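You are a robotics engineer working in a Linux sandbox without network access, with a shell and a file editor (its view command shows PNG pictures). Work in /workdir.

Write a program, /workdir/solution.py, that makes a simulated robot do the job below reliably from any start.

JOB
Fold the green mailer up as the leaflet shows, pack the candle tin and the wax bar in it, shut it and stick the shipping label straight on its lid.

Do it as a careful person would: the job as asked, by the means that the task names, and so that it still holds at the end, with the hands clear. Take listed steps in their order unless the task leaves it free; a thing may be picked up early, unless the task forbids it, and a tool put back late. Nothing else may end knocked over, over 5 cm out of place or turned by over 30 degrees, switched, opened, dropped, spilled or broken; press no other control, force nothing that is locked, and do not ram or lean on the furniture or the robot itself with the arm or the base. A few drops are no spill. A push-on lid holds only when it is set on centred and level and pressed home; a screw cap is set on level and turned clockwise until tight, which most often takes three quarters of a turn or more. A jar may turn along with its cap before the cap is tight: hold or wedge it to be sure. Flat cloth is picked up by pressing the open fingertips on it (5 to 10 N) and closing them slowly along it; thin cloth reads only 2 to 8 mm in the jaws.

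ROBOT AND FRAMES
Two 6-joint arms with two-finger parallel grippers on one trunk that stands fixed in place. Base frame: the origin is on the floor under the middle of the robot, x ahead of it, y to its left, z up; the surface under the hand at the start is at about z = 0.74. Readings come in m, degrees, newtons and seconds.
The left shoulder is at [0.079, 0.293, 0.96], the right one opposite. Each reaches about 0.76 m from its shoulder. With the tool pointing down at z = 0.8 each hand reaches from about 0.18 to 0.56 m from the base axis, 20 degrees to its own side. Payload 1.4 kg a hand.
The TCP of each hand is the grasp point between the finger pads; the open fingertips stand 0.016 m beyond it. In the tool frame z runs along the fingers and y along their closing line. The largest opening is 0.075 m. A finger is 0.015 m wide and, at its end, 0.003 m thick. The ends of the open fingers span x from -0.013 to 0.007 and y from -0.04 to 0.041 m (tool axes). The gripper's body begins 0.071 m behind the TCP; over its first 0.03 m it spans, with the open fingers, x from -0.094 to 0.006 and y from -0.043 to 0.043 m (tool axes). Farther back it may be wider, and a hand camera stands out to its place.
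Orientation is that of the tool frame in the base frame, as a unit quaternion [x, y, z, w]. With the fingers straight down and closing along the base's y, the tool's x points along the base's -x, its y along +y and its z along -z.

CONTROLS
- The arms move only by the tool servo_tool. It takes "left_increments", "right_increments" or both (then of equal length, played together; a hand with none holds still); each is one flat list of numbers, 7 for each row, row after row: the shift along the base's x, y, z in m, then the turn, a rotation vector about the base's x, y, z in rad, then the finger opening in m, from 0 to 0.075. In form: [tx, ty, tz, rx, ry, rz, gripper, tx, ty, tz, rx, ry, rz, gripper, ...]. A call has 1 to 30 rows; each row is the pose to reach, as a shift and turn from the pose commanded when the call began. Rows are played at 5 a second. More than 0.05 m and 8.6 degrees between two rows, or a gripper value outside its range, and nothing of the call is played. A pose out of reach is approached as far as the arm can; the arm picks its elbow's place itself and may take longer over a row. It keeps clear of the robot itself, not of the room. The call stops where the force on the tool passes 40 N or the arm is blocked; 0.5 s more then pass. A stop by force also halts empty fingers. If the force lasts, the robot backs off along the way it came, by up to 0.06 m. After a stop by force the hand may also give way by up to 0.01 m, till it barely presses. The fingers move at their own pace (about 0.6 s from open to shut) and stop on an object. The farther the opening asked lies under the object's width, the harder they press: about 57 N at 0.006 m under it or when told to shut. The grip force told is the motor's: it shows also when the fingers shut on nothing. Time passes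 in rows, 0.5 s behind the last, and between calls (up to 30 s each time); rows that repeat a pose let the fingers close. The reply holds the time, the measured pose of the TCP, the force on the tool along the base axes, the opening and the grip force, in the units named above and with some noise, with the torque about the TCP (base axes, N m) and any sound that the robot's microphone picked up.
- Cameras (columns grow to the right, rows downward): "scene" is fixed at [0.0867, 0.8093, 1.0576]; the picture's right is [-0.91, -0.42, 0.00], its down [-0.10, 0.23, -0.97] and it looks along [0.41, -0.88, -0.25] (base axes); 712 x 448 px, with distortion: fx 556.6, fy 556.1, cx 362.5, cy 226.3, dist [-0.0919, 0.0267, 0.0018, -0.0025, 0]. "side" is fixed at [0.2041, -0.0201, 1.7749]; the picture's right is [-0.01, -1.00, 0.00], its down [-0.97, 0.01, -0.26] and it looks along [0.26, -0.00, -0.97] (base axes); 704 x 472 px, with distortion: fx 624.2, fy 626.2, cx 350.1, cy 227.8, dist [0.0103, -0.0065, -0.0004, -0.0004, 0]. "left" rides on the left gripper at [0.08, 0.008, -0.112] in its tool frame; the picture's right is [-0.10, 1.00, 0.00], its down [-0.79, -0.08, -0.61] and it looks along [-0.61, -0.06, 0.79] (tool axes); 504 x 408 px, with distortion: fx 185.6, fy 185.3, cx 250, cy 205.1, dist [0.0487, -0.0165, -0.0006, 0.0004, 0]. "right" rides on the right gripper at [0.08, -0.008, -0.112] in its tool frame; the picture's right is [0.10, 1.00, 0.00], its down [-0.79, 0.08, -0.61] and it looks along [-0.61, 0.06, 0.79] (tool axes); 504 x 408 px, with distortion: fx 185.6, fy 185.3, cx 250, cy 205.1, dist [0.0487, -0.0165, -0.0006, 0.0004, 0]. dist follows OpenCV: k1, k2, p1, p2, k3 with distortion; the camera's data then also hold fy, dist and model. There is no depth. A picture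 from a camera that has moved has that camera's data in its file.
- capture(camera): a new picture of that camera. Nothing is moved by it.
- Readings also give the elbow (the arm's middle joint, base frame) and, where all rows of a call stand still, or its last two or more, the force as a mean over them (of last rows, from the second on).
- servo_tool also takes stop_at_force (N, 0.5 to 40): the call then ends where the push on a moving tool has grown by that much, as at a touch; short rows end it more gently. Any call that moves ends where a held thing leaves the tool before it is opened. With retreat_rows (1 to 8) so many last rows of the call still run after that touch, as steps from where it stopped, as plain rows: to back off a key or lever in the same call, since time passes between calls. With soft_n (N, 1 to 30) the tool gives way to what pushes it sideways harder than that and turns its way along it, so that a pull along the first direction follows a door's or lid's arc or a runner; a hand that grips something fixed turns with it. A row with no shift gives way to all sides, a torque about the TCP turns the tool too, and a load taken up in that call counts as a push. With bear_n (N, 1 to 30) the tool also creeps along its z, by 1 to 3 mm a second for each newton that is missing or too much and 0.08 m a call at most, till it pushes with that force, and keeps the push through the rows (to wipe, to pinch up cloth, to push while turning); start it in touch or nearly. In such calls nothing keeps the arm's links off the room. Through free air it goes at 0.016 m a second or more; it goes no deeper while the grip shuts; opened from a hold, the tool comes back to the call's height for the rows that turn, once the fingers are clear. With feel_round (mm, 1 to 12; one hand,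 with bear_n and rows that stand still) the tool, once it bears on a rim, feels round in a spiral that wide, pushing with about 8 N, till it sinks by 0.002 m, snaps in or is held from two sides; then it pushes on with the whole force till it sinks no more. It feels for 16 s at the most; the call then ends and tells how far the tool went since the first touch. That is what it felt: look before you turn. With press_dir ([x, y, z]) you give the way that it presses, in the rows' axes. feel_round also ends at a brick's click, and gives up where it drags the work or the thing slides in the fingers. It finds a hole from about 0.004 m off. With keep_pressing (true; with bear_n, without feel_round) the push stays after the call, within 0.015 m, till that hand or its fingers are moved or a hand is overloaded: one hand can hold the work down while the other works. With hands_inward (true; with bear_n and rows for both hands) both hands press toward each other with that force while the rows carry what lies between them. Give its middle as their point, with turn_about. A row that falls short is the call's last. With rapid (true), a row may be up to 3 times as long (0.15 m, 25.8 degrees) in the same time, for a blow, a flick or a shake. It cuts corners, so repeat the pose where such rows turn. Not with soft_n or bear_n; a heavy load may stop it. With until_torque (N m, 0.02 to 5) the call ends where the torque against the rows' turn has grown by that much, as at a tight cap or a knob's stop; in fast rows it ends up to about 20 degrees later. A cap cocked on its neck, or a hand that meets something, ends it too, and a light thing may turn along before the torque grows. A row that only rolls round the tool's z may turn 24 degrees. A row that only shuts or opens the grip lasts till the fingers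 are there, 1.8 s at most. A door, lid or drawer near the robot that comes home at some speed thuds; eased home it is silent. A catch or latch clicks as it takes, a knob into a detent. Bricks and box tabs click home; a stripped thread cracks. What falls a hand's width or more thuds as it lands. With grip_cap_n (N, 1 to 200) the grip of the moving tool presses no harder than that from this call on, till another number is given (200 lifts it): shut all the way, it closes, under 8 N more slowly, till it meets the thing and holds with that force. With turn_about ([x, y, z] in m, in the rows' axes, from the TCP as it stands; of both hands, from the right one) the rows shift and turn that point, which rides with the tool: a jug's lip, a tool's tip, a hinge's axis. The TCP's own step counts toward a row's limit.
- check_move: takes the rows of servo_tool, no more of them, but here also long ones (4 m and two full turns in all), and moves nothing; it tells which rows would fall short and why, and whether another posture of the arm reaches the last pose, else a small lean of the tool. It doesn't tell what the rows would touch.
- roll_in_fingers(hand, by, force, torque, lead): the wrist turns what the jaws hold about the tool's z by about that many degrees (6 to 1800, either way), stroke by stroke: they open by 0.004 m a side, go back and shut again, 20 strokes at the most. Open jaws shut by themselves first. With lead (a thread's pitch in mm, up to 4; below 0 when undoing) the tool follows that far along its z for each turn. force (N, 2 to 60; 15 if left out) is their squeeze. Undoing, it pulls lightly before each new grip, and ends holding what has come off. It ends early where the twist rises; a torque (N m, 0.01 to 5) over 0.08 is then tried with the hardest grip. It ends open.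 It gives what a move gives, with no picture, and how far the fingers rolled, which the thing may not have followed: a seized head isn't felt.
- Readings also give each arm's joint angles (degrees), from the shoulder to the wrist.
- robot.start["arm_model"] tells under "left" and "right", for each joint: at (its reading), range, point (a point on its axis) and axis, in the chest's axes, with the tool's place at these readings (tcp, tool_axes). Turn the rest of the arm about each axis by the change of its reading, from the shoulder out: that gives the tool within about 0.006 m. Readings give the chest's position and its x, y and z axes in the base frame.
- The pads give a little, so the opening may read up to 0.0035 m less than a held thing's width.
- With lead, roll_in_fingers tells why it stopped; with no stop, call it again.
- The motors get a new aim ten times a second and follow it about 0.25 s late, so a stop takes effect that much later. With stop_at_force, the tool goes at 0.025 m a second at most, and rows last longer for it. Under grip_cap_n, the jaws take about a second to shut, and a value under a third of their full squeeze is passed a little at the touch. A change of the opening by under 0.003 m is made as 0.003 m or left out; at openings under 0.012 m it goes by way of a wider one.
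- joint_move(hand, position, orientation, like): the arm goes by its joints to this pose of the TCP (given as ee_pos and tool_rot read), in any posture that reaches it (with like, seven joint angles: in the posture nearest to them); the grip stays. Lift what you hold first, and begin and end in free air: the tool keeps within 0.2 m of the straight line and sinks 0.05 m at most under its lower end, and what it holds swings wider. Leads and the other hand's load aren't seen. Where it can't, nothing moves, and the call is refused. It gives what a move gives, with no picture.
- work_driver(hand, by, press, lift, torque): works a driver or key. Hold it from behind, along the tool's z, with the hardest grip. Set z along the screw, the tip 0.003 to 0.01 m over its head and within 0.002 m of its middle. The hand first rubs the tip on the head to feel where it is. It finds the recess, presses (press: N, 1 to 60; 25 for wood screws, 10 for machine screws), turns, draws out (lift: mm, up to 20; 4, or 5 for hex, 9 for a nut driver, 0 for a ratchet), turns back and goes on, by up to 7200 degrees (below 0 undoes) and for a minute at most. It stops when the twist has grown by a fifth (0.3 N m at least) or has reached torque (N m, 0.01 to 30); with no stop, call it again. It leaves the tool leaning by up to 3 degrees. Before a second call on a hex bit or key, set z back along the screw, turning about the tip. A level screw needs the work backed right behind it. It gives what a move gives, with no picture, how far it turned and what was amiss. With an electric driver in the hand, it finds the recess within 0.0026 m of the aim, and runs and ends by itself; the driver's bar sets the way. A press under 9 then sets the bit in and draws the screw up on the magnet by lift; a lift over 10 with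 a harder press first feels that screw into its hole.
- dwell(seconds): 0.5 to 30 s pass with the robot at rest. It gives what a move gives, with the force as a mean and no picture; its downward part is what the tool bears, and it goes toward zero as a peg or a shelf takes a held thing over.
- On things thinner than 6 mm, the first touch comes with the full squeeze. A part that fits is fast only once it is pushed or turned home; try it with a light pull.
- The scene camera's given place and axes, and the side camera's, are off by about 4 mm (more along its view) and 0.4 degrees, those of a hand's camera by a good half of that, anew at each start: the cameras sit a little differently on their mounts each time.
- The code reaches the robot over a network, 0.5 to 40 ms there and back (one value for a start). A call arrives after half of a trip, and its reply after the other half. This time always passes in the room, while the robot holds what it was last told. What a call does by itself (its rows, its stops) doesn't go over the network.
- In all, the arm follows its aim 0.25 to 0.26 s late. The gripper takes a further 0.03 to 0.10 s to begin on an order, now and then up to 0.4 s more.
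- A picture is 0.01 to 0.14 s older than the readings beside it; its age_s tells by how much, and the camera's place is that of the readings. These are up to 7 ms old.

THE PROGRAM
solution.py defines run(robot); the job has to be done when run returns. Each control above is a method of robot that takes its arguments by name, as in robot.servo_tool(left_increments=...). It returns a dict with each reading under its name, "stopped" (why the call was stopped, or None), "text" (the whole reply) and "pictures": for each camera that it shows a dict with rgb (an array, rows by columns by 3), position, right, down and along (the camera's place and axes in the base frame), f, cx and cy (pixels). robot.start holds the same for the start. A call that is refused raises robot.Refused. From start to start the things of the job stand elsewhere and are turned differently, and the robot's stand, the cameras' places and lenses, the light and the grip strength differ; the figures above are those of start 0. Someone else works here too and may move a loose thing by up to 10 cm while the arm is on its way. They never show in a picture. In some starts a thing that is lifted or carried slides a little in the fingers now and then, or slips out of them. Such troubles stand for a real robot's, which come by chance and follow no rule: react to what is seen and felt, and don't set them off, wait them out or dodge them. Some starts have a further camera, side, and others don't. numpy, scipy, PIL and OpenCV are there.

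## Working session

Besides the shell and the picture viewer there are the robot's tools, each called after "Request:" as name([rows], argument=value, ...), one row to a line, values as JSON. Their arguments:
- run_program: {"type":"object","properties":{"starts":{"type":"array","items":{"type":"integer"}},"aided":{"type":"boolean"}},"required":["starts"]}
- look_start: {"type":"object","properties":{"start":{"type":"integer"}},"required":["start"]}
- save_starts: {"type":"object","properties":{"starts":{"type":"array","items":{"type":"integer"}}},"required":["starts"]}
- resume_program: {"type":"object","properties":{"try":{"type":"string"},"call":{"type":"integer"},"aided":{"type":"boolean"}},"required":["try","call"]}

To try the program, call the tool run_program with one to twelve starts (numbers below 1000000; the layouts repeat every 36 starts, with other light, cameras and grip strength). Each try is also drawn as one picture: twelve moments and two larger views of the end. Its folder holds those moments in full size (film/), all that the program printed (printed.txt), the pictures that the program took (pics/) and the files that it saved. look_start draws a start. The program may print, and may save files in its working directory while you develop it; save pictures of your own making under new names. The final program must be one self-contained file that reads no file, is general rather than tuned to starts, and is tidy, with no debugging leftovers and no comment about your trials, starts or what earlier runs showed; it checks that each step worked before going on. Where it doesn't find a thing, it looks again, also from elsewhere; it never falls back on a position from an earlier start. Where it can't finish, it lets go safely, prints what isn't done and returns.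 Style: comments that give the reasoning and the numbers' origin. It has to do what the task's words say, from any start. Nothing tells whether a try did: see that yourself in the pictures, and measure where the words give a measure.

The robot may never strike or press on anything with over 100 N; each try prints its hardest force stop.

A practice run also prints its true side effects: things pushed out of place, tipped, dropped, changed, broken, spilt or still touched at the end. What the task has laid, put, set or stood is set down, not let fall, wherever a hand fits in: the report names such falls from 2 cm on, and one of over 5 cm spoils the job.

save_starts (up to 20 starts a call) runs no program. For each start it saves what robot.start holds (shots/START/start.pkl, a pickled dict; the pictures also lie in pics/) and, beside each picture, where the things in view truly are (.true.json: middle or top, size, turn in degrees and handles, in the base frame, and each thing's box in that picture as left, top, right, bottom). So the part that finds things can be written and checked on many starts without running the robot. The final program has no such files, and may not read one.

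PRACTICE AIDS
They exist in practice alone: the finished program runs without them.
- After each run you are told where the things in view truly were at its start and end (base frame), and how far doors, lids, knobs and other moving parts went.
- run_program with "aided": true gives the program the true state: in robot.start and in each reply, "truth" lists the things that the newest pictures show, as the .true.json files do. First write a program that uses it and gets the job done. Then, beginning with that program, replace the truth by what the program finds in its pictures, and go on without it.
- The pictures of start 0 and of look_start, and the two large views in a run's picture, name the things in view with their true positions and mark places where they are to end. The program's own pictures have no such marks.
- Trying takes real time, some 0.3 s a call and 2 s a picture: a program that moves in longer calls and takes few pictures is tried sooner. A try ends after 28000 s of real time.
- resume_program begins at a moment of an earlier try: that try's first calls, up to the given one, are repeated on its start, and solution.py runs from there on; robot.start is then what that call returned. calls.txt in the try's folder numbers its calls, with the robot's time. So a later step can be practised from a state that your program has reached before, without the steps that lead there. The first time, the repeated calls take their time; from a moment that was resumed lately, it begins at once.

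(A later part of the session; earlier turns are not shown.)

```bash
cd /workdir; cat src/a_model.py src/c_move.py
```

```text
"""Fold the green mailer, pack it, shut it and label it.

Lengths are in mm and angles in degrees, except at the robot's interface.  The box frame has
its origin under the middle of the floor panel, u towards the lid, v to the left, z up.
"""
import re
from collections import namedtuple
from contextlib import suppress
from functools import cached_property

import cv2
import numpy as np
from scipy.ndimage import binary_opening, distance_transform_edt, map_coordinates
from scipy.spatial.transform import Rotation

L, R = "left", "right"
SIGN = {L: 1, R: -1}
OTHER = {L: R, R: L}
X, Y, Z = np.eye(3)
TABLE = 740.0


class Trouble(Exception):
    """A step did not work."""


def require(condition, otherwise):
    if not condition:
        raise Trouble(otherwise)


def attempt(step, recover, tries=4):
    """Do a step; where it fails, put things in order and do it again."""
    for left in range(tries - 1, -1, -1):
        try:
            if left < tries - 1:
                recover()
            return step()
        except Trouble as trouble:
            failed(trouble)  #dbg
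            if not left:
                raise


def vec(*a):
    return np.array(a, float)


def unit(a):
    return a / (np.linalg.norm(a, axis=-1, keepdims=True) + 1e-12)


def sin(a):
    return np.sin(np.radians(a))


def cos(a):
    return np.cos(np.radians(a))


def wrap(angle):
    return (angle + 180) % 360 - 180


def heading(way):
    return np.degrees(np.arctan2(way[1], way[0]))


def rot(v):
    """Matrix of a rotation vector in degrees."""
    return cv2.Rodrigues(np.radians(v))[0]


def rotvec(m):
    return np.degrees(Rotation.from_matrix(m).as_rotvec())


# ------------------------------------------------------------------------------ the blank

def blank_panels():
    """(name, parent, point on the crease, direction away from it, outline) of each panel.

    The outlines were measured in rectified hand-camera pictures of the flat blank.
    """
    def whole(half):
        return half + [(u, -v) for u, v in half[::-1]]

    panels = [
        ("floor", None, (0, 0), (1, 0), whole([(46.5, 93), (-46.5, 93)])),
        ("front", "floor", (-46.5, 0), (-1, 0),
         whole([(-46.5, 90), (-109.5, 90), (-109.5, 11), (-101, 7), (-98.5, 0.1)])),
        ("back", "floor", (46.5, 0), (1, 0), whole([(109.5, 90), (46.5, 90)])),
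        ("lid", "back", (109.5, 0), (1, 0), whole([(199, 82.5), (109.5, 82.5)])),
        ("tuck", "lid", (199, 0), (1, 0),
         whole([(255, 57), (253.5, 64.7), (249, 71), (242.7, 75.5), (235, 77), (199, 77)])),
    ]
    ear = [(106, 90), (106, 108), (91, 132), (52, 132), (50, 128), (50, 90)]
    wing = [(191, 82.5), (173, 136), (148, 136), (136, 127), (125, 115), (116, 100), (111, 82.5)]
    for side, s in SIGN.items():
        for name, parent, v0, outline in (
                ("front ear", "front", 90, [(-u, v) for u, v in ear[::-1]]),
                ("back ear", "back", 90, ear),
                ("wing", "lid", 82.5, wing),
                ("outer", "floor", 93, [(48, 93), (48, 156), (-48, 156), (-48, 93)]),
                ("top", side + " outer", 156, [(44, 156), (44, 163), (-44, 163), (-44, 156)]),
                ("inner", side + " top", 163, [(44, 163), (41.5, 224), (-41.5, 224), (-44, 163)])):
            panels.append((f"{side} {name}", parent, (0, s * v0), (0, s),
                           [(u, s * v) for u, v in outline[::s]]))
    return panels


PANELS = blank_panels()
PANEL = {p[0]: k for k, p in enumerate(PANELS)}
HALF_CARD = 1.5
CHART_ZERO = 260


def blank_chart():
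    """The flat blank as a picture of panel numbers, a pixel a mm, -1 where there is no card."""
    chart = np.full((2 * CHART_ZERO, 2 * CHART_ZERO), -1, np.int16)
    for k, panel in enumerate(PANELS):
        corners = np.round((np.array(panel[4])[:, ::-1] + CHART_ZERO) * 16).astype(np.int32)
        cv2.fillPoly(chart, [corners], k, shift=4)
    return chart


def blank_rim(spacing=4.0):
    """Points along the panels' borders: panel number, place and outward direction."""
    rim = []
    for k, panel in enumerate(PANELS):
        corners = np.c_[panel[4], np.zeros(len(panel[4]))]
        for a, b in zip(corners, np.roll(corners, -1, 0)):
            n = int(np.linalg.norm(b - a) / spacing)
            rim += [(k, a + (b - a) * (i + 1) / (n + 1), np.cross(unit(b - a), Z))
                    for i in range(n if n > 1 else 0)]
    return [np.array(column) for column in zip(*rim)]


CHART = blank_chart()
RIM_PANEL, RIM, RIM_OUT = blank_rim()


def panel_poses(box, creases):
    """Rotation and shift that take each panel from the flat blank into the base frame."""
    turn = rot(box[5] * Z) @ rot(vec(box[3], box[4], 0))
    turns, shifts = [turn], [box[:3] + HALF_CARD * turn[:, 2]]
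    for (_, parent, point, (du, dv), _), angle in zip(PANELS[1:], creases):
        k, point = PANEL[parent], vec(*point, 0)
        turns.append(turns[k] @ rot(angle * vec(dv, -du, 0)))
        shifts.append(shifts[k] + (turns[k] - turns[-1]) @ point)
    return np.array(turns), np.array(shifts)


def meets_card(eye, rays, poses):
    """Which of these lines of sight meet the card."""
    hit = np.zeros(len(rays), bool)
    for k, (turn, shift) in enumerate(zip(*poses)):
        start, way = (eye - shift) @ turn, rays @ turn
        for face in (-HALF_CARD, HALF_CARD):
            far = (face - start[2]) / (way[:, 2] + 1e-12)
            uv = start[:2] + far[:, None] * way[:, :2] + CHART_ZERO + 0.5
            uv = np.clip(uv, 0, 2 * CHART_ZERO - 1).astype(int)
            hit |= (far > 0) & (CHART[uv[:, 0], uv[:, 1]] == k)
    return hit


# ------------------------------------------------------------------------------ the arms

TIP, CAMERA = vec(0, 0, 16), vec(100, 0, -122)
RAILS = np.array([(x, y, -70) for x in (-20, -90) for y in (-78, 78)])  # the ends of the jaws' guides


def shoulder(hand):
    return vec(60, 300 * SIGN[hand], 960)


def joint_axes(hand, place, turn):
    """Axes of the six joints and a point on each, with the tool at this pose.

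    The link lengths are those of the robot's arm model; the elbow is always up.
    """
    wrist = place + turn @ vec(-44, 0, -166.6)
    out = unit((wrist - shoulder(hand)) * vec(1, 1, 0))
    across = np.cross(Z, out)
    down = unit(turn[:, 2] - (turn[:, 2] @ across) * across)
    upper, lower = shoulder(hand) + 20 * out, wrist - 74 * down
    span = np.linalg.norm(lower - upper)
    bend = np.arccos(np.clip((264 ** 2 + span ** 2 - 252.2 ** 2) / (2 * 264 * span), -1, 1))
    elbow = upper + 264 * rot(-np.degrees(bend) * across) @ unit(lower - upper)
    axes = [Z, across, across, across, np.cross(down, across), turn[:, 2]]
    return np.array(axes), np.array([shoulder(hand), upper, elbow, lower, wrist, wrist])


def leeway(hand, way):
    """Least room, in degrees or mm, that a pose leaves to the joints' stops and the robot's body."""
    def angle(a, b, axis):
        return np.degrees(np.arctan2(np.cross(a, b) @ axis, a @ b))

    axes, (_, upper, elbow, lower, wrist, _) = joint_axes(hand, way.place, way.turn)
    parts = way.place + np.vstack([RAILS, CAMERA]) @ way.turn.T
    parts = np.vstack([parts, wrist - 35 * (X + Z), lower - 35 * (X + Z)])
    return min(516 - np.linalg.norm(lower - upper),
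               88 - abs(angle(lower - elbow, wrist - lower, axes[3]) - 13.8),
               88 - abs(angle(wrist - lower, axes[5], axes[4])),
               118 - abs(angle(-axes[4], way.turn[:, 0], axes[5])),
               np.maximum(parts[:, 0] - 152, parts[:, 2] - 920).min())


def bent(axes, points, errors):
    """Rotation and shift of the hand when the joints are off by these errors."""
    turn, shift = np.eye(3), np.zeros(3)
    for axis, point, error in list(zip(axes, points, errors))[::-1]:
        step = rot(axis * error)
        turn, shift = step @ turn, step @ (shift - point) + point
    return turn, shift


def strain(axes, points, tip, force):
    """By how much the soft joints lag their command when the fingertips push with this force."""
    stiffness = vec(4, 3.5, 2.5, 0.35, 0.3, 0.16)  # N m a degree, from the readings under load
    return np.cross(axes, tip - points) @ force / 1000 / stiffness


def overshot(hand, place, turn, force):
    """The command that makes the fingertips push with this force at this pose."""
    axes, points = joint_axes(hand, place, turn)
    extra, shift = bent(axes, points, strain(axes, points, place + turn @ TIP, force))
    return extra @ place + shift, extra @ turn


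# ------------------------------------------------------------------------------ moving

# TCP, orientation, opening, and the force in N that the fingertips push with there.
Way = namedtuple("Way", "place turn gap load")
MOST_TRIM = vec(12, 12, 10, 4, 4, 4)


def tool(hand, side=0, ahead=0, twist=0):
    """Orientation of a hand that points down, its wrist leaning to its own side and back.

    With twist 0 the jaws close along v and the fingers' broad backs face the lid; with twist 90
    they close along u and the backs face the other hand.
    """
    s = SIGN[hand]
    return rot(-ahead * Y) @ rot(-s * side * X) @ rot(-s * twist * Z) @ np.diag([-1.0, 1, -1])


class Frame:
    """A level frame on the table: where the box is, or where it is to be."""

    def __init__(self, x, y, yaw=0.0, lift=0.0):
        self.origin, self.yaw, self.turn = vec(x, y, TABLE + lift), yaw, rot(yaw * Z)
        self.u, self.v = self.turn[:, 0], self.turn[:, 1]

    def at(self, u, v, z=0):
        return self.origin + self.turn @ vec(u, v, z)

    def place(self, points):
        return self.origin + points @ self.turn.T

    def local(self, point):
        return (point - self.origin) @ self.turn

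    def shifted(self, u=0, v=0, z=0):
        x, y, height = self.at(u, v, z)
        return Frame(x, y, self.yaw, height - TABLE)

    def pose(self, point, turn, gap, part=TIP, load=(0, 0, 0)):
        """Waypoint that has this part of the tool at this point."""
        return Way(self.at(*point) - self.turn @ turn @ part, self.turn @ turn, gap,
                   self.turn @ vec(*load))


class Rig:
    """The robot's controls, in true poses."""

    def __init__(self, robot):
        self.robot = robot
        self.read, self.force, self.width, self.holds = {}, {}, {}, {}
        self.clicks, self.trim = 0, {hand: np.zeros(6) for hand in SIGN}
        self.note(robot.start)
        self.belief = Belief(self.read)
        self.aim = {hand: (*self.read[hand], self.width[hand]) for hand in SIGN}
        self.goal = {hand: Way(*self.aim[hand], np.zeros(3)) for hand in SIGN}
        self.fixed = [name for name in robot.start["pictures"] if name not in SIGN]

    def note(self, reply):
        self.reply = reply
        self.clicks += "click" in str(reply.get("heard"))
        for hand in SIGN:
            self.read[hand] = (1000 * vec(*reply[hand + "_ee_pos"]),
                               Rotation.from_quat(reply[hand + "_tool_rot"]).as_matrix())
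            self.force[hand] = vec(*reply[hand + "_force"])
            self.width[hand] = 1000 * reply[hand + "_finger_gap"]

    def point(self, hand, part=TIP):
        """Where this part of the tool truly is."""
        place, turn = self.belief.true_pose(hand, *self.read[hand], self.goal[hand].load)
        return place + turn @ part

    def box(self):
        return Frame(self.belief["x"], self.belief["y"], self.belief["yaw"])

    def play(self, ways, step=30.0, **options):
        """Take the hands through these waypoints, as read, together."""
        rows, legs = {hand: [self.aim[hand]] for hand in ways}, []
        for leg, goals in enumerate(zip(*ways.values())):
            self.goal.update(zip(ways, goals))
            moves = {}
            for hand, goal in zip(ways, goals):
                place, turn = overshot(hand, goal.place, goal.turn, goal.load)
                last = rows[hand][-1]
                moves[hand] = place - last[0], rotvec(turn @ last[1].T), goal.gap - last[2]
            count = 1 + int(max(max(np.linalg.norm(shift) / step, np.linalg.norm(turn) / 7)
                                for shift, turn, _ in moves.values()))
            legs += [leg] * count
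            for hand, (shift, turn, opening) in moves.items():
                place, first, gap = rows[hand][-1]
                rows[hand] += [(place + f * shift, rot(f * turn) @ first, gap + f * opening)
                               for f in np.arange(1, count + 1) / count]
        for done in range(0, len(legs), 30):
            row, short = self.send({hand: rows[hand][1 + done:31 + done] for hand in ways}, options)
            if row:
                rest = {hand: ways[hand][legs[min(done + row, len(legs)) - 1]:] for hand in ways}
                if not short:  # the stop has relaxed the idle hand too
                    self.play({hand: [self.goal[hand]] for hand in SIGN if hand not in ways})
                elif done + row == 1:  # this waypoint cannot be got any nearer
                    rest = {hand: way[1:] or way * (hand not in short) for hand, way in rest.items()}
                return self.play({hand: way for hand, way in rest.items() if way}, step, **options)

    def send(self, rows, options):
        """Play up to 30 (place, turn, opening) rows.

        Where the call ends early without harm, tells in which row, and which hands fell short.
        """
        increments = {}
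        for hand in rows:
            place, turn, _ = self.aim[hand]
            increments[hand + "_increments"] = [
                float(x) for row in rows[hand]
                for x in (*(row[0] - place) / 1000, *np.radians(rotvec(row[1] @ turn.T)),
                          np.clip(row[2] / 1000, 0, 0.075))]
        try:
            self.note(self.robot.servo_tool(**increments, **options))
        except self.robot.Refused as refusal:
            raise Trouble(f"a move was refused ({refusal})") from refusal
        stop = self.reply["stopped"]
        short = dict(re.findall(r"(\w+) hand out of reach.*?row (\d+)", self.reply["text"]))
        last = min(map(int, short.values()), default=0)
        self.aim.update({hand: rows[hand][last - 1] for hand in rows})
        trace(*rows)  #dbg
        if stop:  # both arms now take their measured pose for their command
            self.aim = {hand: (*self.read[hand], self.aim[hand][2]) for hand in SIGN}
            freed = re.search(r"row (\d+) \((\w+) hand\): the held thing left", stop)
            if freed and freed[2] not in self.holds:  # card that was only caught between the jaws
                return int(freed[1]), {}
            self.goal = {hand: Way(*self.aim[hand], np.zeros(3)) for hand in SIGN}
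            raise Trouble(f"the arm was stopped ({stop})")
        for hand in short:
            self.rebase(hand)
        return last, short

    def rebase(self, hand):
        """A hand that fell short has an unknown command; a joint move to where it is gives it a known one."""
        place, turn = self.read[hand]
        self.aim[hand] = place, turn, self.aim[hand][2]
        with suppress(self.robot.Refused):
            self.note(self.robot.joint_move(
                hand=hand, position=list(place / 1000), orientation=list(Rotation.from_matrix(turn).as_quat()),
                like=self.reply[hand + "_joint angles"]))

    def as_read(self, hand, way):
        return Way(*self.belief.read_pose(hand, way.place, way.turn, way.load), way.gap, way.load)

    def lag(self, hand, aim):
        return np.r_[aim.place - self.read[hand][0], rotvec(aim.turn @ self.read[hand][1].T)]

    def move(self, ways, **options):
        """Take the hands through these true waypoints: {hand: [Way, ...]}."""
        self.play({hand: [self.as_read(hand, way) for way in ways[hand]] for hand in ways}, **options)
        for hand in ways:
            free = hand not in self.holds and not self.goal[hand].load.any()
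            self.trim[hand] = (0.7 * free * self.lag(hand, self.goal[hand])).clip(-MOST_TRIM, MOST_TRIM)

    def nudge(self, hand, shift=0.0, **changes):
        """Go on from the last waypoint by this shift, or with another gap or load."""
        goal = self.goal[hand]
        self.play({hand: [goal._replace(place=goal.place + shift, **changes)]})

    def track(self, ways, gain=0.6, **options):
        """Like move, but each waypoint makes up for part of the lag at the one before.

        Friction and weight leave the tool up to 10 mm behind.  Only for light pushes.
        """
        for step in zip(*ways.values()):
            aims = {hand: self.as_read(hand, way) for hand, way in zip(ways, step)}
            self.play({hand: [aim._replace(place=aim.place + self.trim[hand][:3],
                                           turn=rot(self.trim[hand][3:]) @ aim.turn)]
                       for hand, aim in aims.items()}, **options)
            for hand, aim in aims.items():
                self.trim[hand] = (self.trim[hand] + gain * self.lag(hand, aim)).clip(-MOST_TRIM, MOST_TRIM)

    def settle(self, goals, rounds=2):
        """Go to these poses in free air, and make up for the lag."""
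        self.track({hand: [way] * (1 + rounds) for hand, way in goals.items()}, 0.8)

    def press(self, hand, force, step=1.5, most=21):
        """Lower a hand in small steps till it touches, then press down with this force."""
        for _ in range(int(most / step)):
            self.nudge(hand, -step * Z)
            if self.force[hand][2] > 6.5:  # going down through free air reads 2 to 4 N
                place, turn = self.read[hand]
                return self.play({hand: [Way(place, turn, self.goal[hand].gap, -force * Z)]})
        raise Trouble(f"the {hand} hand found nothing to press on")

    def slide(self, ways, force):
        """Take pressing fingertips along level ways, as read, so that they keep reading this force."""
        trim = {hand: np.zeros(3) for hand in ways}
        for step in zip(*ways.values()):
            self.play({hand: [way._replace(place=way.place + trim[hand])] for hand, way in zip(ways, step)}, 10)
            for hand, way in zip(ways, step):
                lag = 0.5 * (way.place - self.read[hand][0])
                trim[hand] = (trim[hand] + (*lag[:2], np.clip((self.force[hand][2] - force) / 8, -1.5, 2))).clip(-18, 18)

    def leave(self, hand, gap=26, by=55):
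        """Open a hand and draw it back along its fingers."""
        self.nudge(hand, load=0 * Z, gap=gap)
        self.nudge(hand, -by * self.goal[hand].turn[:, 2])

    def retire(self, *hands):
        """Let go, back out along the fingers, and wait high up beside the box."""
        for hand in hands:
            self.holds.pop(hand, None)
            with suppress(Trouble):
                self.leave(hand, min(75, self.width[hand] + 16), 40 * (self.point(hand)[2] < TABLE + 200))
        for hand in hands:
            self.nudge(hand, max(0, TABLE + 160 - self.point(hand)[2]) * Z)
        self.move({hand: [Frame(330, np.clip(self.belief["y"], -50, 100) + SIGN[hand] * 200).pose(
            (0, 0, 180), tool(hand, 15, 5), 30)] for hand in hands})

    def picture(self, camera):
        pic = Picture(camera, self.robot.capture(camera=camera)["pictures"][camera])
        if camera in SIGN:
            self.belief.take_in(pic, *self.read[camera], self.goal[camera].load)
        else:
            self.belief.take_in(pic)
        return pic

    def look(self, *cameras, slid=0.0, doubt=()):
        """Fit the box in new pictures.

        It may have slid by so many mm since the last ones, or been moved if no hand holds it, and
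        the creases in doubt may be at any angle.
        """
        self.belief.loosen("box", vec(slid, slid, 0, 0, 0, slid / 3))
        pics = [self.picture(camera) for camera in cameras]
        if pics:
            self.belief.seek(pics)
            self.belief.choose(pics, doubt)
            self.belief.fit(pics)
        return pics
```

```bash
cd /workdir; cat src/d_layout.py
```

```text
# ------------------------------------------------------------------------------ making room

SHUT = 3  # opening at which the fingers act as one without squeezing each other
PACKING = 37  # lean at which the hand, flaring out behind the fingertips, fits between wall and lid
MIDDLE = (35, 0)  # of the smallest circle round the blank; its radius is 235
RADIUS = {TIN: 27, WAX: 43}
WIDTH = {TIN: 54, WAX: 40}
YAWS = {TIN: [0], WAX: range(-90, 90, 12), LABEL: range(-72, 73, 12), SHEET: range(-24, 25, 6)}
LEAST_SCORE = {TIN: 0.05, WAX: 0.12, LABEL: 0.3, SHEET: 0.3}  # clear views score 0.35, 0.7, 0.75, 0.75


def patches(*rectangles):
    """Points that cover these (u from, u to, v from, v to) rectangles."""
    return np.vstack([level_grid(np.linspace(a, b, 2 + (b - a) // 12), np.linspace(c, d, 2 + (d - c) // 12),
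                                 0).reshape(-1, 3) for a, b, c, d in rectangles])


# For each stage: the room that the card and the low parts of the hands take; the x that suits the
# arms best; the x and y that they reach; how far beyond the table's edge the middle of the floor
# has to be; the farthest place that both arms reach, where that matters; and a yaw that keeps the
# right hand's camera off the robot's body.
Stage = namedtuple("Stage", "room best xs ys past_edge far yaw", defaults=[(600, 0), 0])
BODY = (-112, 200, -137, 137)
BLANK = [BODY, (200, 257, -78, 78), (-49, 49, -228, 228)]
DISC = patches((-235, 235, -235, 235))
STAGES = {
    "turn": Stage(DISC[np.linalg.norm(DISC, axis=1) < 237] + vec(*MIDDLE, 0), 430, (380, 480), (-60, 110), 90),
    "flat": Stage(patches(*BLANK, (-105, 50, -300, 0)), 385, (360, 460), (-60, 110), 92, yaw=5),
    "back": Stage(patches(*BLANK, (110, 255, 50, 230)), 360, (350, 400), (-60, 110), 56, (400, 18)),
    L: Stage(patches(BODY, (-60, 110, -290, 340)), 380, (360, 405), (-60, 110), 60),
    R: Stage(patches(BODY, (-60, 110, -340, 0)), 375, (360, 405), (-40, 140), 60, (417, -40)),
    "stand": Stage(patches((-112, 200, -200, 137)), 360, (360, 400), (20, 140), 55),
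    "shut": Stage(patches((-112, 125, -137, 210)), 450, (430, 460), (-30, 30), 60),
}


def cells(points):
    """Index of the map's cells under these points."""
    return tuple(np.clip((points[..., k] - axis[0]) / MAP_CELL + 0.5, 0, len(axis) - 1).astype(int)
                 for k, axis in enumerate((MAP_X, MAP_Y)))


def distance_map(points):
    taken = np.zeros((len(MAP_X), len(MAP_Y)), bool)
    taken[cells(points)] = True
    return MAP_CELL * distance_transform_edt(~taken)


class Layout(Rig):
    """Finds everything on the table, and moves the blank to where it can be folded."""

    def look_round(self, x, y):
        """Pictures of the whole table, with the hands high up and this far ahead and apart."""
        self.move({hand: [Frame(x, SIGN[hand] * y).pose((0, 0, 215), tool(hand), 75)] for hand in SIGN})
        return [self.picture(camera) for camera in (*self.fixed, L, R)]

    def fit_blank(self, pics):
        """Fit the flat blank in these pictures, wherever it has got to."""
        (x, y, yaw), seen = find_blank(pics)
        if seen < 0.4:
            return False
        box = self.box()
        if np.linalg.norm(box.origin[:2] - (x, y)) > 15 or abs(wrap(box.yaw - yaw)) > 6:
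            self.belief.expect("box", (x, y, TABLE, 0, 0, yaw), (8, 8, 0.3, 0.2, 0.2, 3))
        for group in [[p for p in pics if p.camera in self.fixed]] + [[p] for p in pics if p.camera in SIGN]:
            self.belief.fit(group)
        for pic in pics:
            pic.turn, pic.eye = self.belief.camera_pose(pic, self.belief.x)
        return True

    def locate(self, thing, pics, near=None, within=130):
        """The frame of a thing, on the whole table or near this frame; None if it is not seen."""
        origin, half = (near.origin, (within, within)) if near else (vec(500, 0, TABLE), (300, 640))
        score, x, y, yaw = match(pics, thing, origin, np.eye(3), half, 3, YAWS[thing])
        saw(thing, score, origin + (x, y, 0), yaw)  #dbg
        if score < LEAST_SCORE[thing]:
            return None
        origin = origin + (x, y, 0)
        yaws = [0] if thing == TIN else yaw + np.arange(-8, 8.1)
        _, x, y, yaw = match(pics, thing, origin, np.eye(3), (6, 6), 1, yaws)
        saw(thing, None, origin + (x, y, 0), yaw)  #dbg
        return Frame(origin[0] + x, origin[1] + y, yaw, origin[2] - TABLE)

    def survey(self):
        """Find the blank, the things and the free table.  What one view hides, another shows."""
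        pics = []
        for views, (x, y) in enumerate(((330, 130), (300, 330), (400, 230), (280, 200)), 1):
            new = self.look_round(x, y)
            pics += new * self.fit_blank(new)
            if views > 1 and pics:
                self.spots = {thing: self.locate(thing, pics) for thing in (TIN, WAX, LABEL)}
                if all(self.spots.values()):
                    return self.map_table(pics)
        raise Trouble("not all of the things can be seen")

    def map_table(self, pics):
        """Distance to what must not be touched.  Table that no camera has seen counts as taken."""
        self.edge = table_edge(pics)
        free = np.max([from_above(pic, pic.colours["wood"]) for pic in pics], 0) > 0.5
        free |= (distance_map(self.box().place(patches(*BLANK))) < 12) | (MAP_X < self.edge + 20)[:, None]
        for thing in (TIN, WAX):
            free |= distance_map(self.spots[thing].origin) < RADIUS[thing] + 15
        taken = binary_opening(~free, np.ones((4, 4)))
        taken |= distance_map(self.spots[LABEL].place(patches((-40, 100, -52, 52)))) < 9
        self.clear = MAP_CELL * (distance_transform_edt(~taken) - distance_transform_edt(taken))

    def plan(self):
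        """Choose the place of each stage: in reach, clear of the rest, and near the one before."""
        loose = np.min([distance_map(self.spots[thing].origin) - RADIUS[thing] for thing in (TIN, WAX)], 0)
        self.places, last = {}, self.box()
        for name, stage in STAGES.items():
            if name != "turn" or abs(wrap(last.yaw)) > 50:
                least_x = np.clip(self.edge + stage.past_edge, *stage.xs)
                places = level_grid(np.arange(stage.xs[1], least_x - 1, -5), np.arange(*stage.ys, 5), 0).reshape(-1, 3)
                room = stage.room @ rot(stage.yaw * Z).T
                crowding = (20 - self.clear[cells(places[:, None] + room)].min(1)).clip(0)
                pushing = (10 - loose[cells(places[:, None] + room[room[:, 1] < 240])].min(1)).clip(0, 15)
                cost = (2 * abs(places[:, 0] - stage.best) + 0.3 * abs(places[:, 1] - last.origin[1])
                        + 0.004 * (places[:, 1] - np.mean(stage.ys)) ** 2 + 0.3 * crowding ** 2 + 3 * pushing
                        + 12 * (places[:, 0] - stage.far[0] + 0.42 * abs(places[:, 1] - stage.far[1])).clip(0))
                last = self.places[name] = Frame(*places[cost.argmin(), :2], stage.yaw)
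        self.map_work()

    def map_work(self):
        """Distance to the ground that the card will sweep.  The hands pass over the small things."""
        swept, last = [], self.box()
        for stage, place in self.places.items():
            room = STAGES[stage].room
            swept.append(place.place(room[room[:, 1] < 240]))
            room = patches(*BLANK) if stage in ("turn", "flat", "back", L) else patches(BODY)
            for share in np.linspace(0.2, 1, 5):
                x, y, _ = last.origin + share * (place.origin - last.origin)
                swept.append(Frame(x, y, last.yaw + (stage != "turn") * share * wrap(place.yaw - last.yaw)).place(room))
            last = place
        self.work = distance_map(np.vstack(swept))

    def at_thing(self, spot, z, gap, lean=PACKING):
        return spot.pose((0, 0, z), tool(L, 0, lean), gap)

    def grip_for(self, thing, spot, packing=True):
        """(frame, lean) with which the left hand can take a thing up at this spot, or None.

        For packing the lean is given, and the jaws must be square to the wax.  Just to move it,
        they may be askew by less than the angle of friction.
        """
        other, standing = TIN if thing == WAX else WAX, packing or self.belief["back"] > 20

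        def room(frame, lean):
            low = self.at_thing(frame, 9, 75, lean)
            camera, jaws = low.place + low.turn @ CAMERA, frame.place(patches((-6, 12, -42, 42)))
            parts = np.vstack([jaws] + [camera * vec(1, 1, 0) + TABLE * Z] * (lean > 40))
            return min(leeway(L, low), leeway(L, self.at_thing(frame, 100, 75, lean)),
                       self.places["shut"].local(camera)[1] - 165 if standing else 99,
                       self.clear[cells(jaws)].min(), self.clear[cells(camera)] + 25,
                       np.linalg.norm(parts - self.spots[other].origin, axis=1).min() - RADIUS[other])

        skews = [0] if packing else range(-32, 33, 8)
        turns = ([(spot.yaw + end + skew, abs(skew)) for end in (0, 180) for skew in skews] if thing == WAX
                 else [(yaw, 0) for yaw in range(-90, 91, 15)])
        grips = [(Frame(*spot.origin[:2], wrap(yaw)), lean, skew + abs(wrap(yaw)) / 10 + lean / 5)
                 for yaw, skew in turns for lean in ([PACKING] if packing else (20, 33, 45))]
        best = max(grips, key=lambda grip: 8 * min(room(*grip[:2]), 10) - grip[2])[:2]
        return best if room(*best) > 4 else None

    def parking_for(self, thing):
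        """The nearest free place, out of the card's way, from where a thing can be packed."""
        start, other = self.spots[thing].origin, TIN if thing == WAX else WAX
        places = level_grid(np.arange(max(350, self.edge + 55), 600, 8), np.arange(180, 560, 8), TABLE).reshape(-1, 3)
        short = [RADIUS[thing] + 35 - self.clear[cells(places)], RADIUS[thing] + 25 - self.work[cells(places)],
                 115 - np.linalg.norm(places - self.spots[other].origin, axis=1),
                 RADIUS[thing] + 15 - distance_map(self.box().place(patches(*BLANK)))[cells(places)]]
        cost = np.linalg.norm(places - start, axis=1) + 8 * np.clip(short, 0, None).sum(0) + (places[:, 0] - 500).clip(0)
        for x, y, _ in places[np.argsort(cost)]:
            if self.grip_for(thing, Frame(x + 15, y - 15)):
                return Frame(x, y)
        raise Trouble(f"there is no free place for the {thing}")

    def search(self, thing):
        for x, y in ((300, 330), (400, 250), (280, 200)):
            spot = self.locate(thing, self.look_round(x, y))
            if spot:
                return spot
        raise Trouble(f"the {thing} cannot be seen")

    def find_below(self, thing, frame, lean):
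        """Hover over a thing and find it anew, as it may have been moved; tells if it is still there."""
        self.move({L: [self.at_thing(frame, z, 75, lean) for z in (110, 70)]})
        was, pics = self.spots[thing], [self.picture(L)]
        spot = self.locate(thing, pics, was, 24) or self.locate(thing, pics + [*map(self.picture, self.fixed)], was)
        if not spot:
            self.nudge(L, 100 * Z)
            spot = self.search(thing)
        self.spots[thing] = spot
        return np.linalg.norm(spot.origin - was.origin) < 18 and abs(wrap(2 * (spot.yaw - was.yaw))) < 30

    def has(self, thing):
        """Askew, the wax reads wider than it is."""
        return -5 < self.width[L] - WIDTH[thing] < (14 if thing == WAX else 5)

    def take_up(self, thing, frame, lean):
        """Grip a thing with the left hand and lift it a little; tells if it was still there."""
        was = self.spots[thing]
        if not self.find_below(thing, frame, lean):
            return False
        frame = Frame(*self.spots[thing].origin[:2], frame.yaw + wrap(2 * (self.spots[thing].yaw - was.yaw)) / 2)
        self.track({L: [self.at_thing(frame, z, 75, lean) for z in (45, 40, 25, 11, 10)]})
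        self.play({L: [self.goal[L]._replace(gap=0)]}, grip_cap_n=20)
        require(self.has(thing), f"the fingers missed the {thing}")
        self.holds[L] = thing
        self.track({L: [self.at_thing(frame, z, 0, lean) for z in (22, 40)]})
        require(self.has(thing), f"the {thing} slipped")
        return True

    def shove(self, thing):
        """Set a thing down where it is out of the way and handy."""
        grip = self.grip_for(thing, self.spots[thing], packing=False)
        require(grip, f"the {thing} is out of reach")
        if self.take_up(thing, *grip):
            goal, lean = self.parking_for(thing), grip[1]
            self.move({L: [self.at_thing(goal, 42, 0, lean)]})
            self.track({L: [self.at_thing(goal, z, 0, lean) for z in (30, 18, 10)]})
            del self.holds[L]
            self.nudge(L, gap=75)
            self.spots[thing] = goal
            self.nudge(L, 45 * Z)
            self.find_below(thing, goal, lean)

    def clear_the_way(self):
        """Move the tin and the wax if the card would meet them or the hand could not pack them."""
        for _ in range(6):
            amiss = [thing for thing in (TIN, WAX) if not self.grip_for(thing, self.spots[thing])
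                     or self.work[cells(self.spots[thing].origin)] < RADIUS[thing] + 5]
            if amiss:
                self.shove(max(amiss, key=lambda thing: bool(self.grip_for(thing, self.spots[thing], False))))

    def fingertip(self, hand, points, z):
        """A fingertip over the first of these points, leaning just enough to reach them all.

        A leaning finger that is pushed tip first tends to jam.
        """
        out = max((points - shoulder(hand)) * vec(1, 1, 0), key=np.linalg.norm)
        lean = np.interp(np.linalg.norm(out), (430, 640), (0, 42)) * np.cross(unit(out), Z)
        return Frame(*points[0][:2]).pose((0, 0, z), rot(lean) @ tool(hand, 10, 0, 30), SHUT)

    def track_of(self, spot, shift, turn):
        """Where a spot of the blank is at the start, the middle and the end of a stroke."""
        middle = self.box().at(*MIDDLE)
        return np.array([middle + share * shift + rot(share * turn * Z) @ (self.box().at(*spot) - middle)
                         for share in (0, 0.5, 1)])

    def finger_spots(self, shift, turn):
        """Two spots on the blank, far apart and abreast, that stay in reach and over the table."""
        def cost(spots):
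            tracks = {hand: self.track_of(spots[hand], shift, turn) for hand in SIGN}
            room = min(min(leeway(hand, self.fingertip(hand, track[::way], 0)), track[:, 0].min() - self.edge - 10)
                       for hand, track in tracks.items() for way in (1, -1))
            return abs(heading(tracks[L][1] - tracks[R][1]) - 90) + 2 * max(0, 10 - room)

        pairs = [((0, 125), (0, -125)), ((78, 108), (-78, -108)), ((-78, 108), (78, -108)), ((-82, 0), (155, 0))]
        return min((dict(zip(SIGN, pair[::way])) for pair in pairs for way in (1, -1)), key=cost)

    def stroke(self, shift, turn):
        """Slide and turn the flat blank with two fingertips."""
        def finger(hand, z):
            return self.fingertip(hand, self.track_of(spots[hand], shift, turn), z)

        was, spots = self.box(), self.finger_spots(shift, turn)
        high = max(self.point(hand)[2] for hand in SIGN) > TABLE + 90
        self.move({hand: [finger(hand, z) for z in (120, 45)[not high:]] for hand in SIGN})
        self.belief.loosen("box", vec(2, 2, 0, 0, 0, 1))
        self.fit_blank([self.picture(camera) for camera in (*self.fixed, L, R)])
        if np.linalg.norm(self.box().origin - was.origin) > 20:
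            return
        self.settle({hand: finger(hand, 9) for hand in SIGN}, 1)
        for hand in SIGN:
            self.press(hand, 6)
        middle, ways = self.box().at(*MIDDLE), {}
        steps = 2 + int((np.linalg.norm(shift) + 2.5 * abs(turn)) / 20)
        for hand in SIGN:
            start, arm, ways[hand] = self.goal[hand], self.point(hand) - middle, []
            for share in np.minimum(np.arange(1, steps + 2) / steps, 1):
                swung = rot(share * turn * Z) @ arm
                ways[hand].append(start._replace(place=start.place + share * shift + swung - arm, load=start.load
                                                 + 4 * unit(shift + np.radians(turn) * np.cross(Z, swung))))
        self.slide(ways, 11)
        self.play({hand: [Way(*self.read[hand], SHUT, 0 * Z)] for hand in SIGN})
        self.play({hand: [self.goal[hand]._replace(place=self.goal[hand].place + 40 * Z)] for hand in SIGN})
        yaw = wrap(self.belief["yaw"] + turn)
        origin = middle + shift - rot(yaw * Z) @ vec(*MIDDLE, 0)
        self.belief.expect("box", (*origin, 0, 0, yaw), (8, 8, 0.3, 0.2, 0.2, 3))
        self.fit_blank([self.picture(camera) for camera in (*self.fixed, L, R)])

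    def drag(self, middle, yaw, near):
        """Bring the middle of the blank within `near` mm of a point, and turn it to this yaw."""
        for _ in range(8):
            shift, turn = middle - self.box().at(*MIDDLE), wrap(yaw - self.belief["yaw"])
            if np.linalg.norm(shift) < near and abs(turn) < near / 2.5:
                return
            self.stroke(shift * vec(1, 1, 0), np.clip(turn, -50, 50))
        raise Trouble("the blank could not be slid into place")

    def find_blank_again(self):
        self.retire(L, R)
        self.fit_blank([self.picture(camera) for camera in (*self.fixed, L, R)])

    def place_blank(self, near=12):
        flat = self.places["flat"]
        self.drag(flat.at(*MIDDLE), flat.yaw, near)

    def turn_blank(self):
        """Turn a blank that lies the wrong way round, where there is room for it to swing."""
        if abs(wrap(self.belief["yaw"])) > 50 and "turn" in self.places:
            middle = self.places["turn"].at(*MIDDLE)
            self.drag(middle, self.belief["yaw"], 25)
            self.drag(middle, 0, 50)

    def lay_out(self):
        self.survey()
        self.plan()
        planned()  #dbg
        attempt(self.clear_the_way, self.find_blank_again)
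        mark()  #dbg
        attempt(self.turn_blank, self.find_blank_again)
        attempt(self.place_blank, self.find_blank_again)
```

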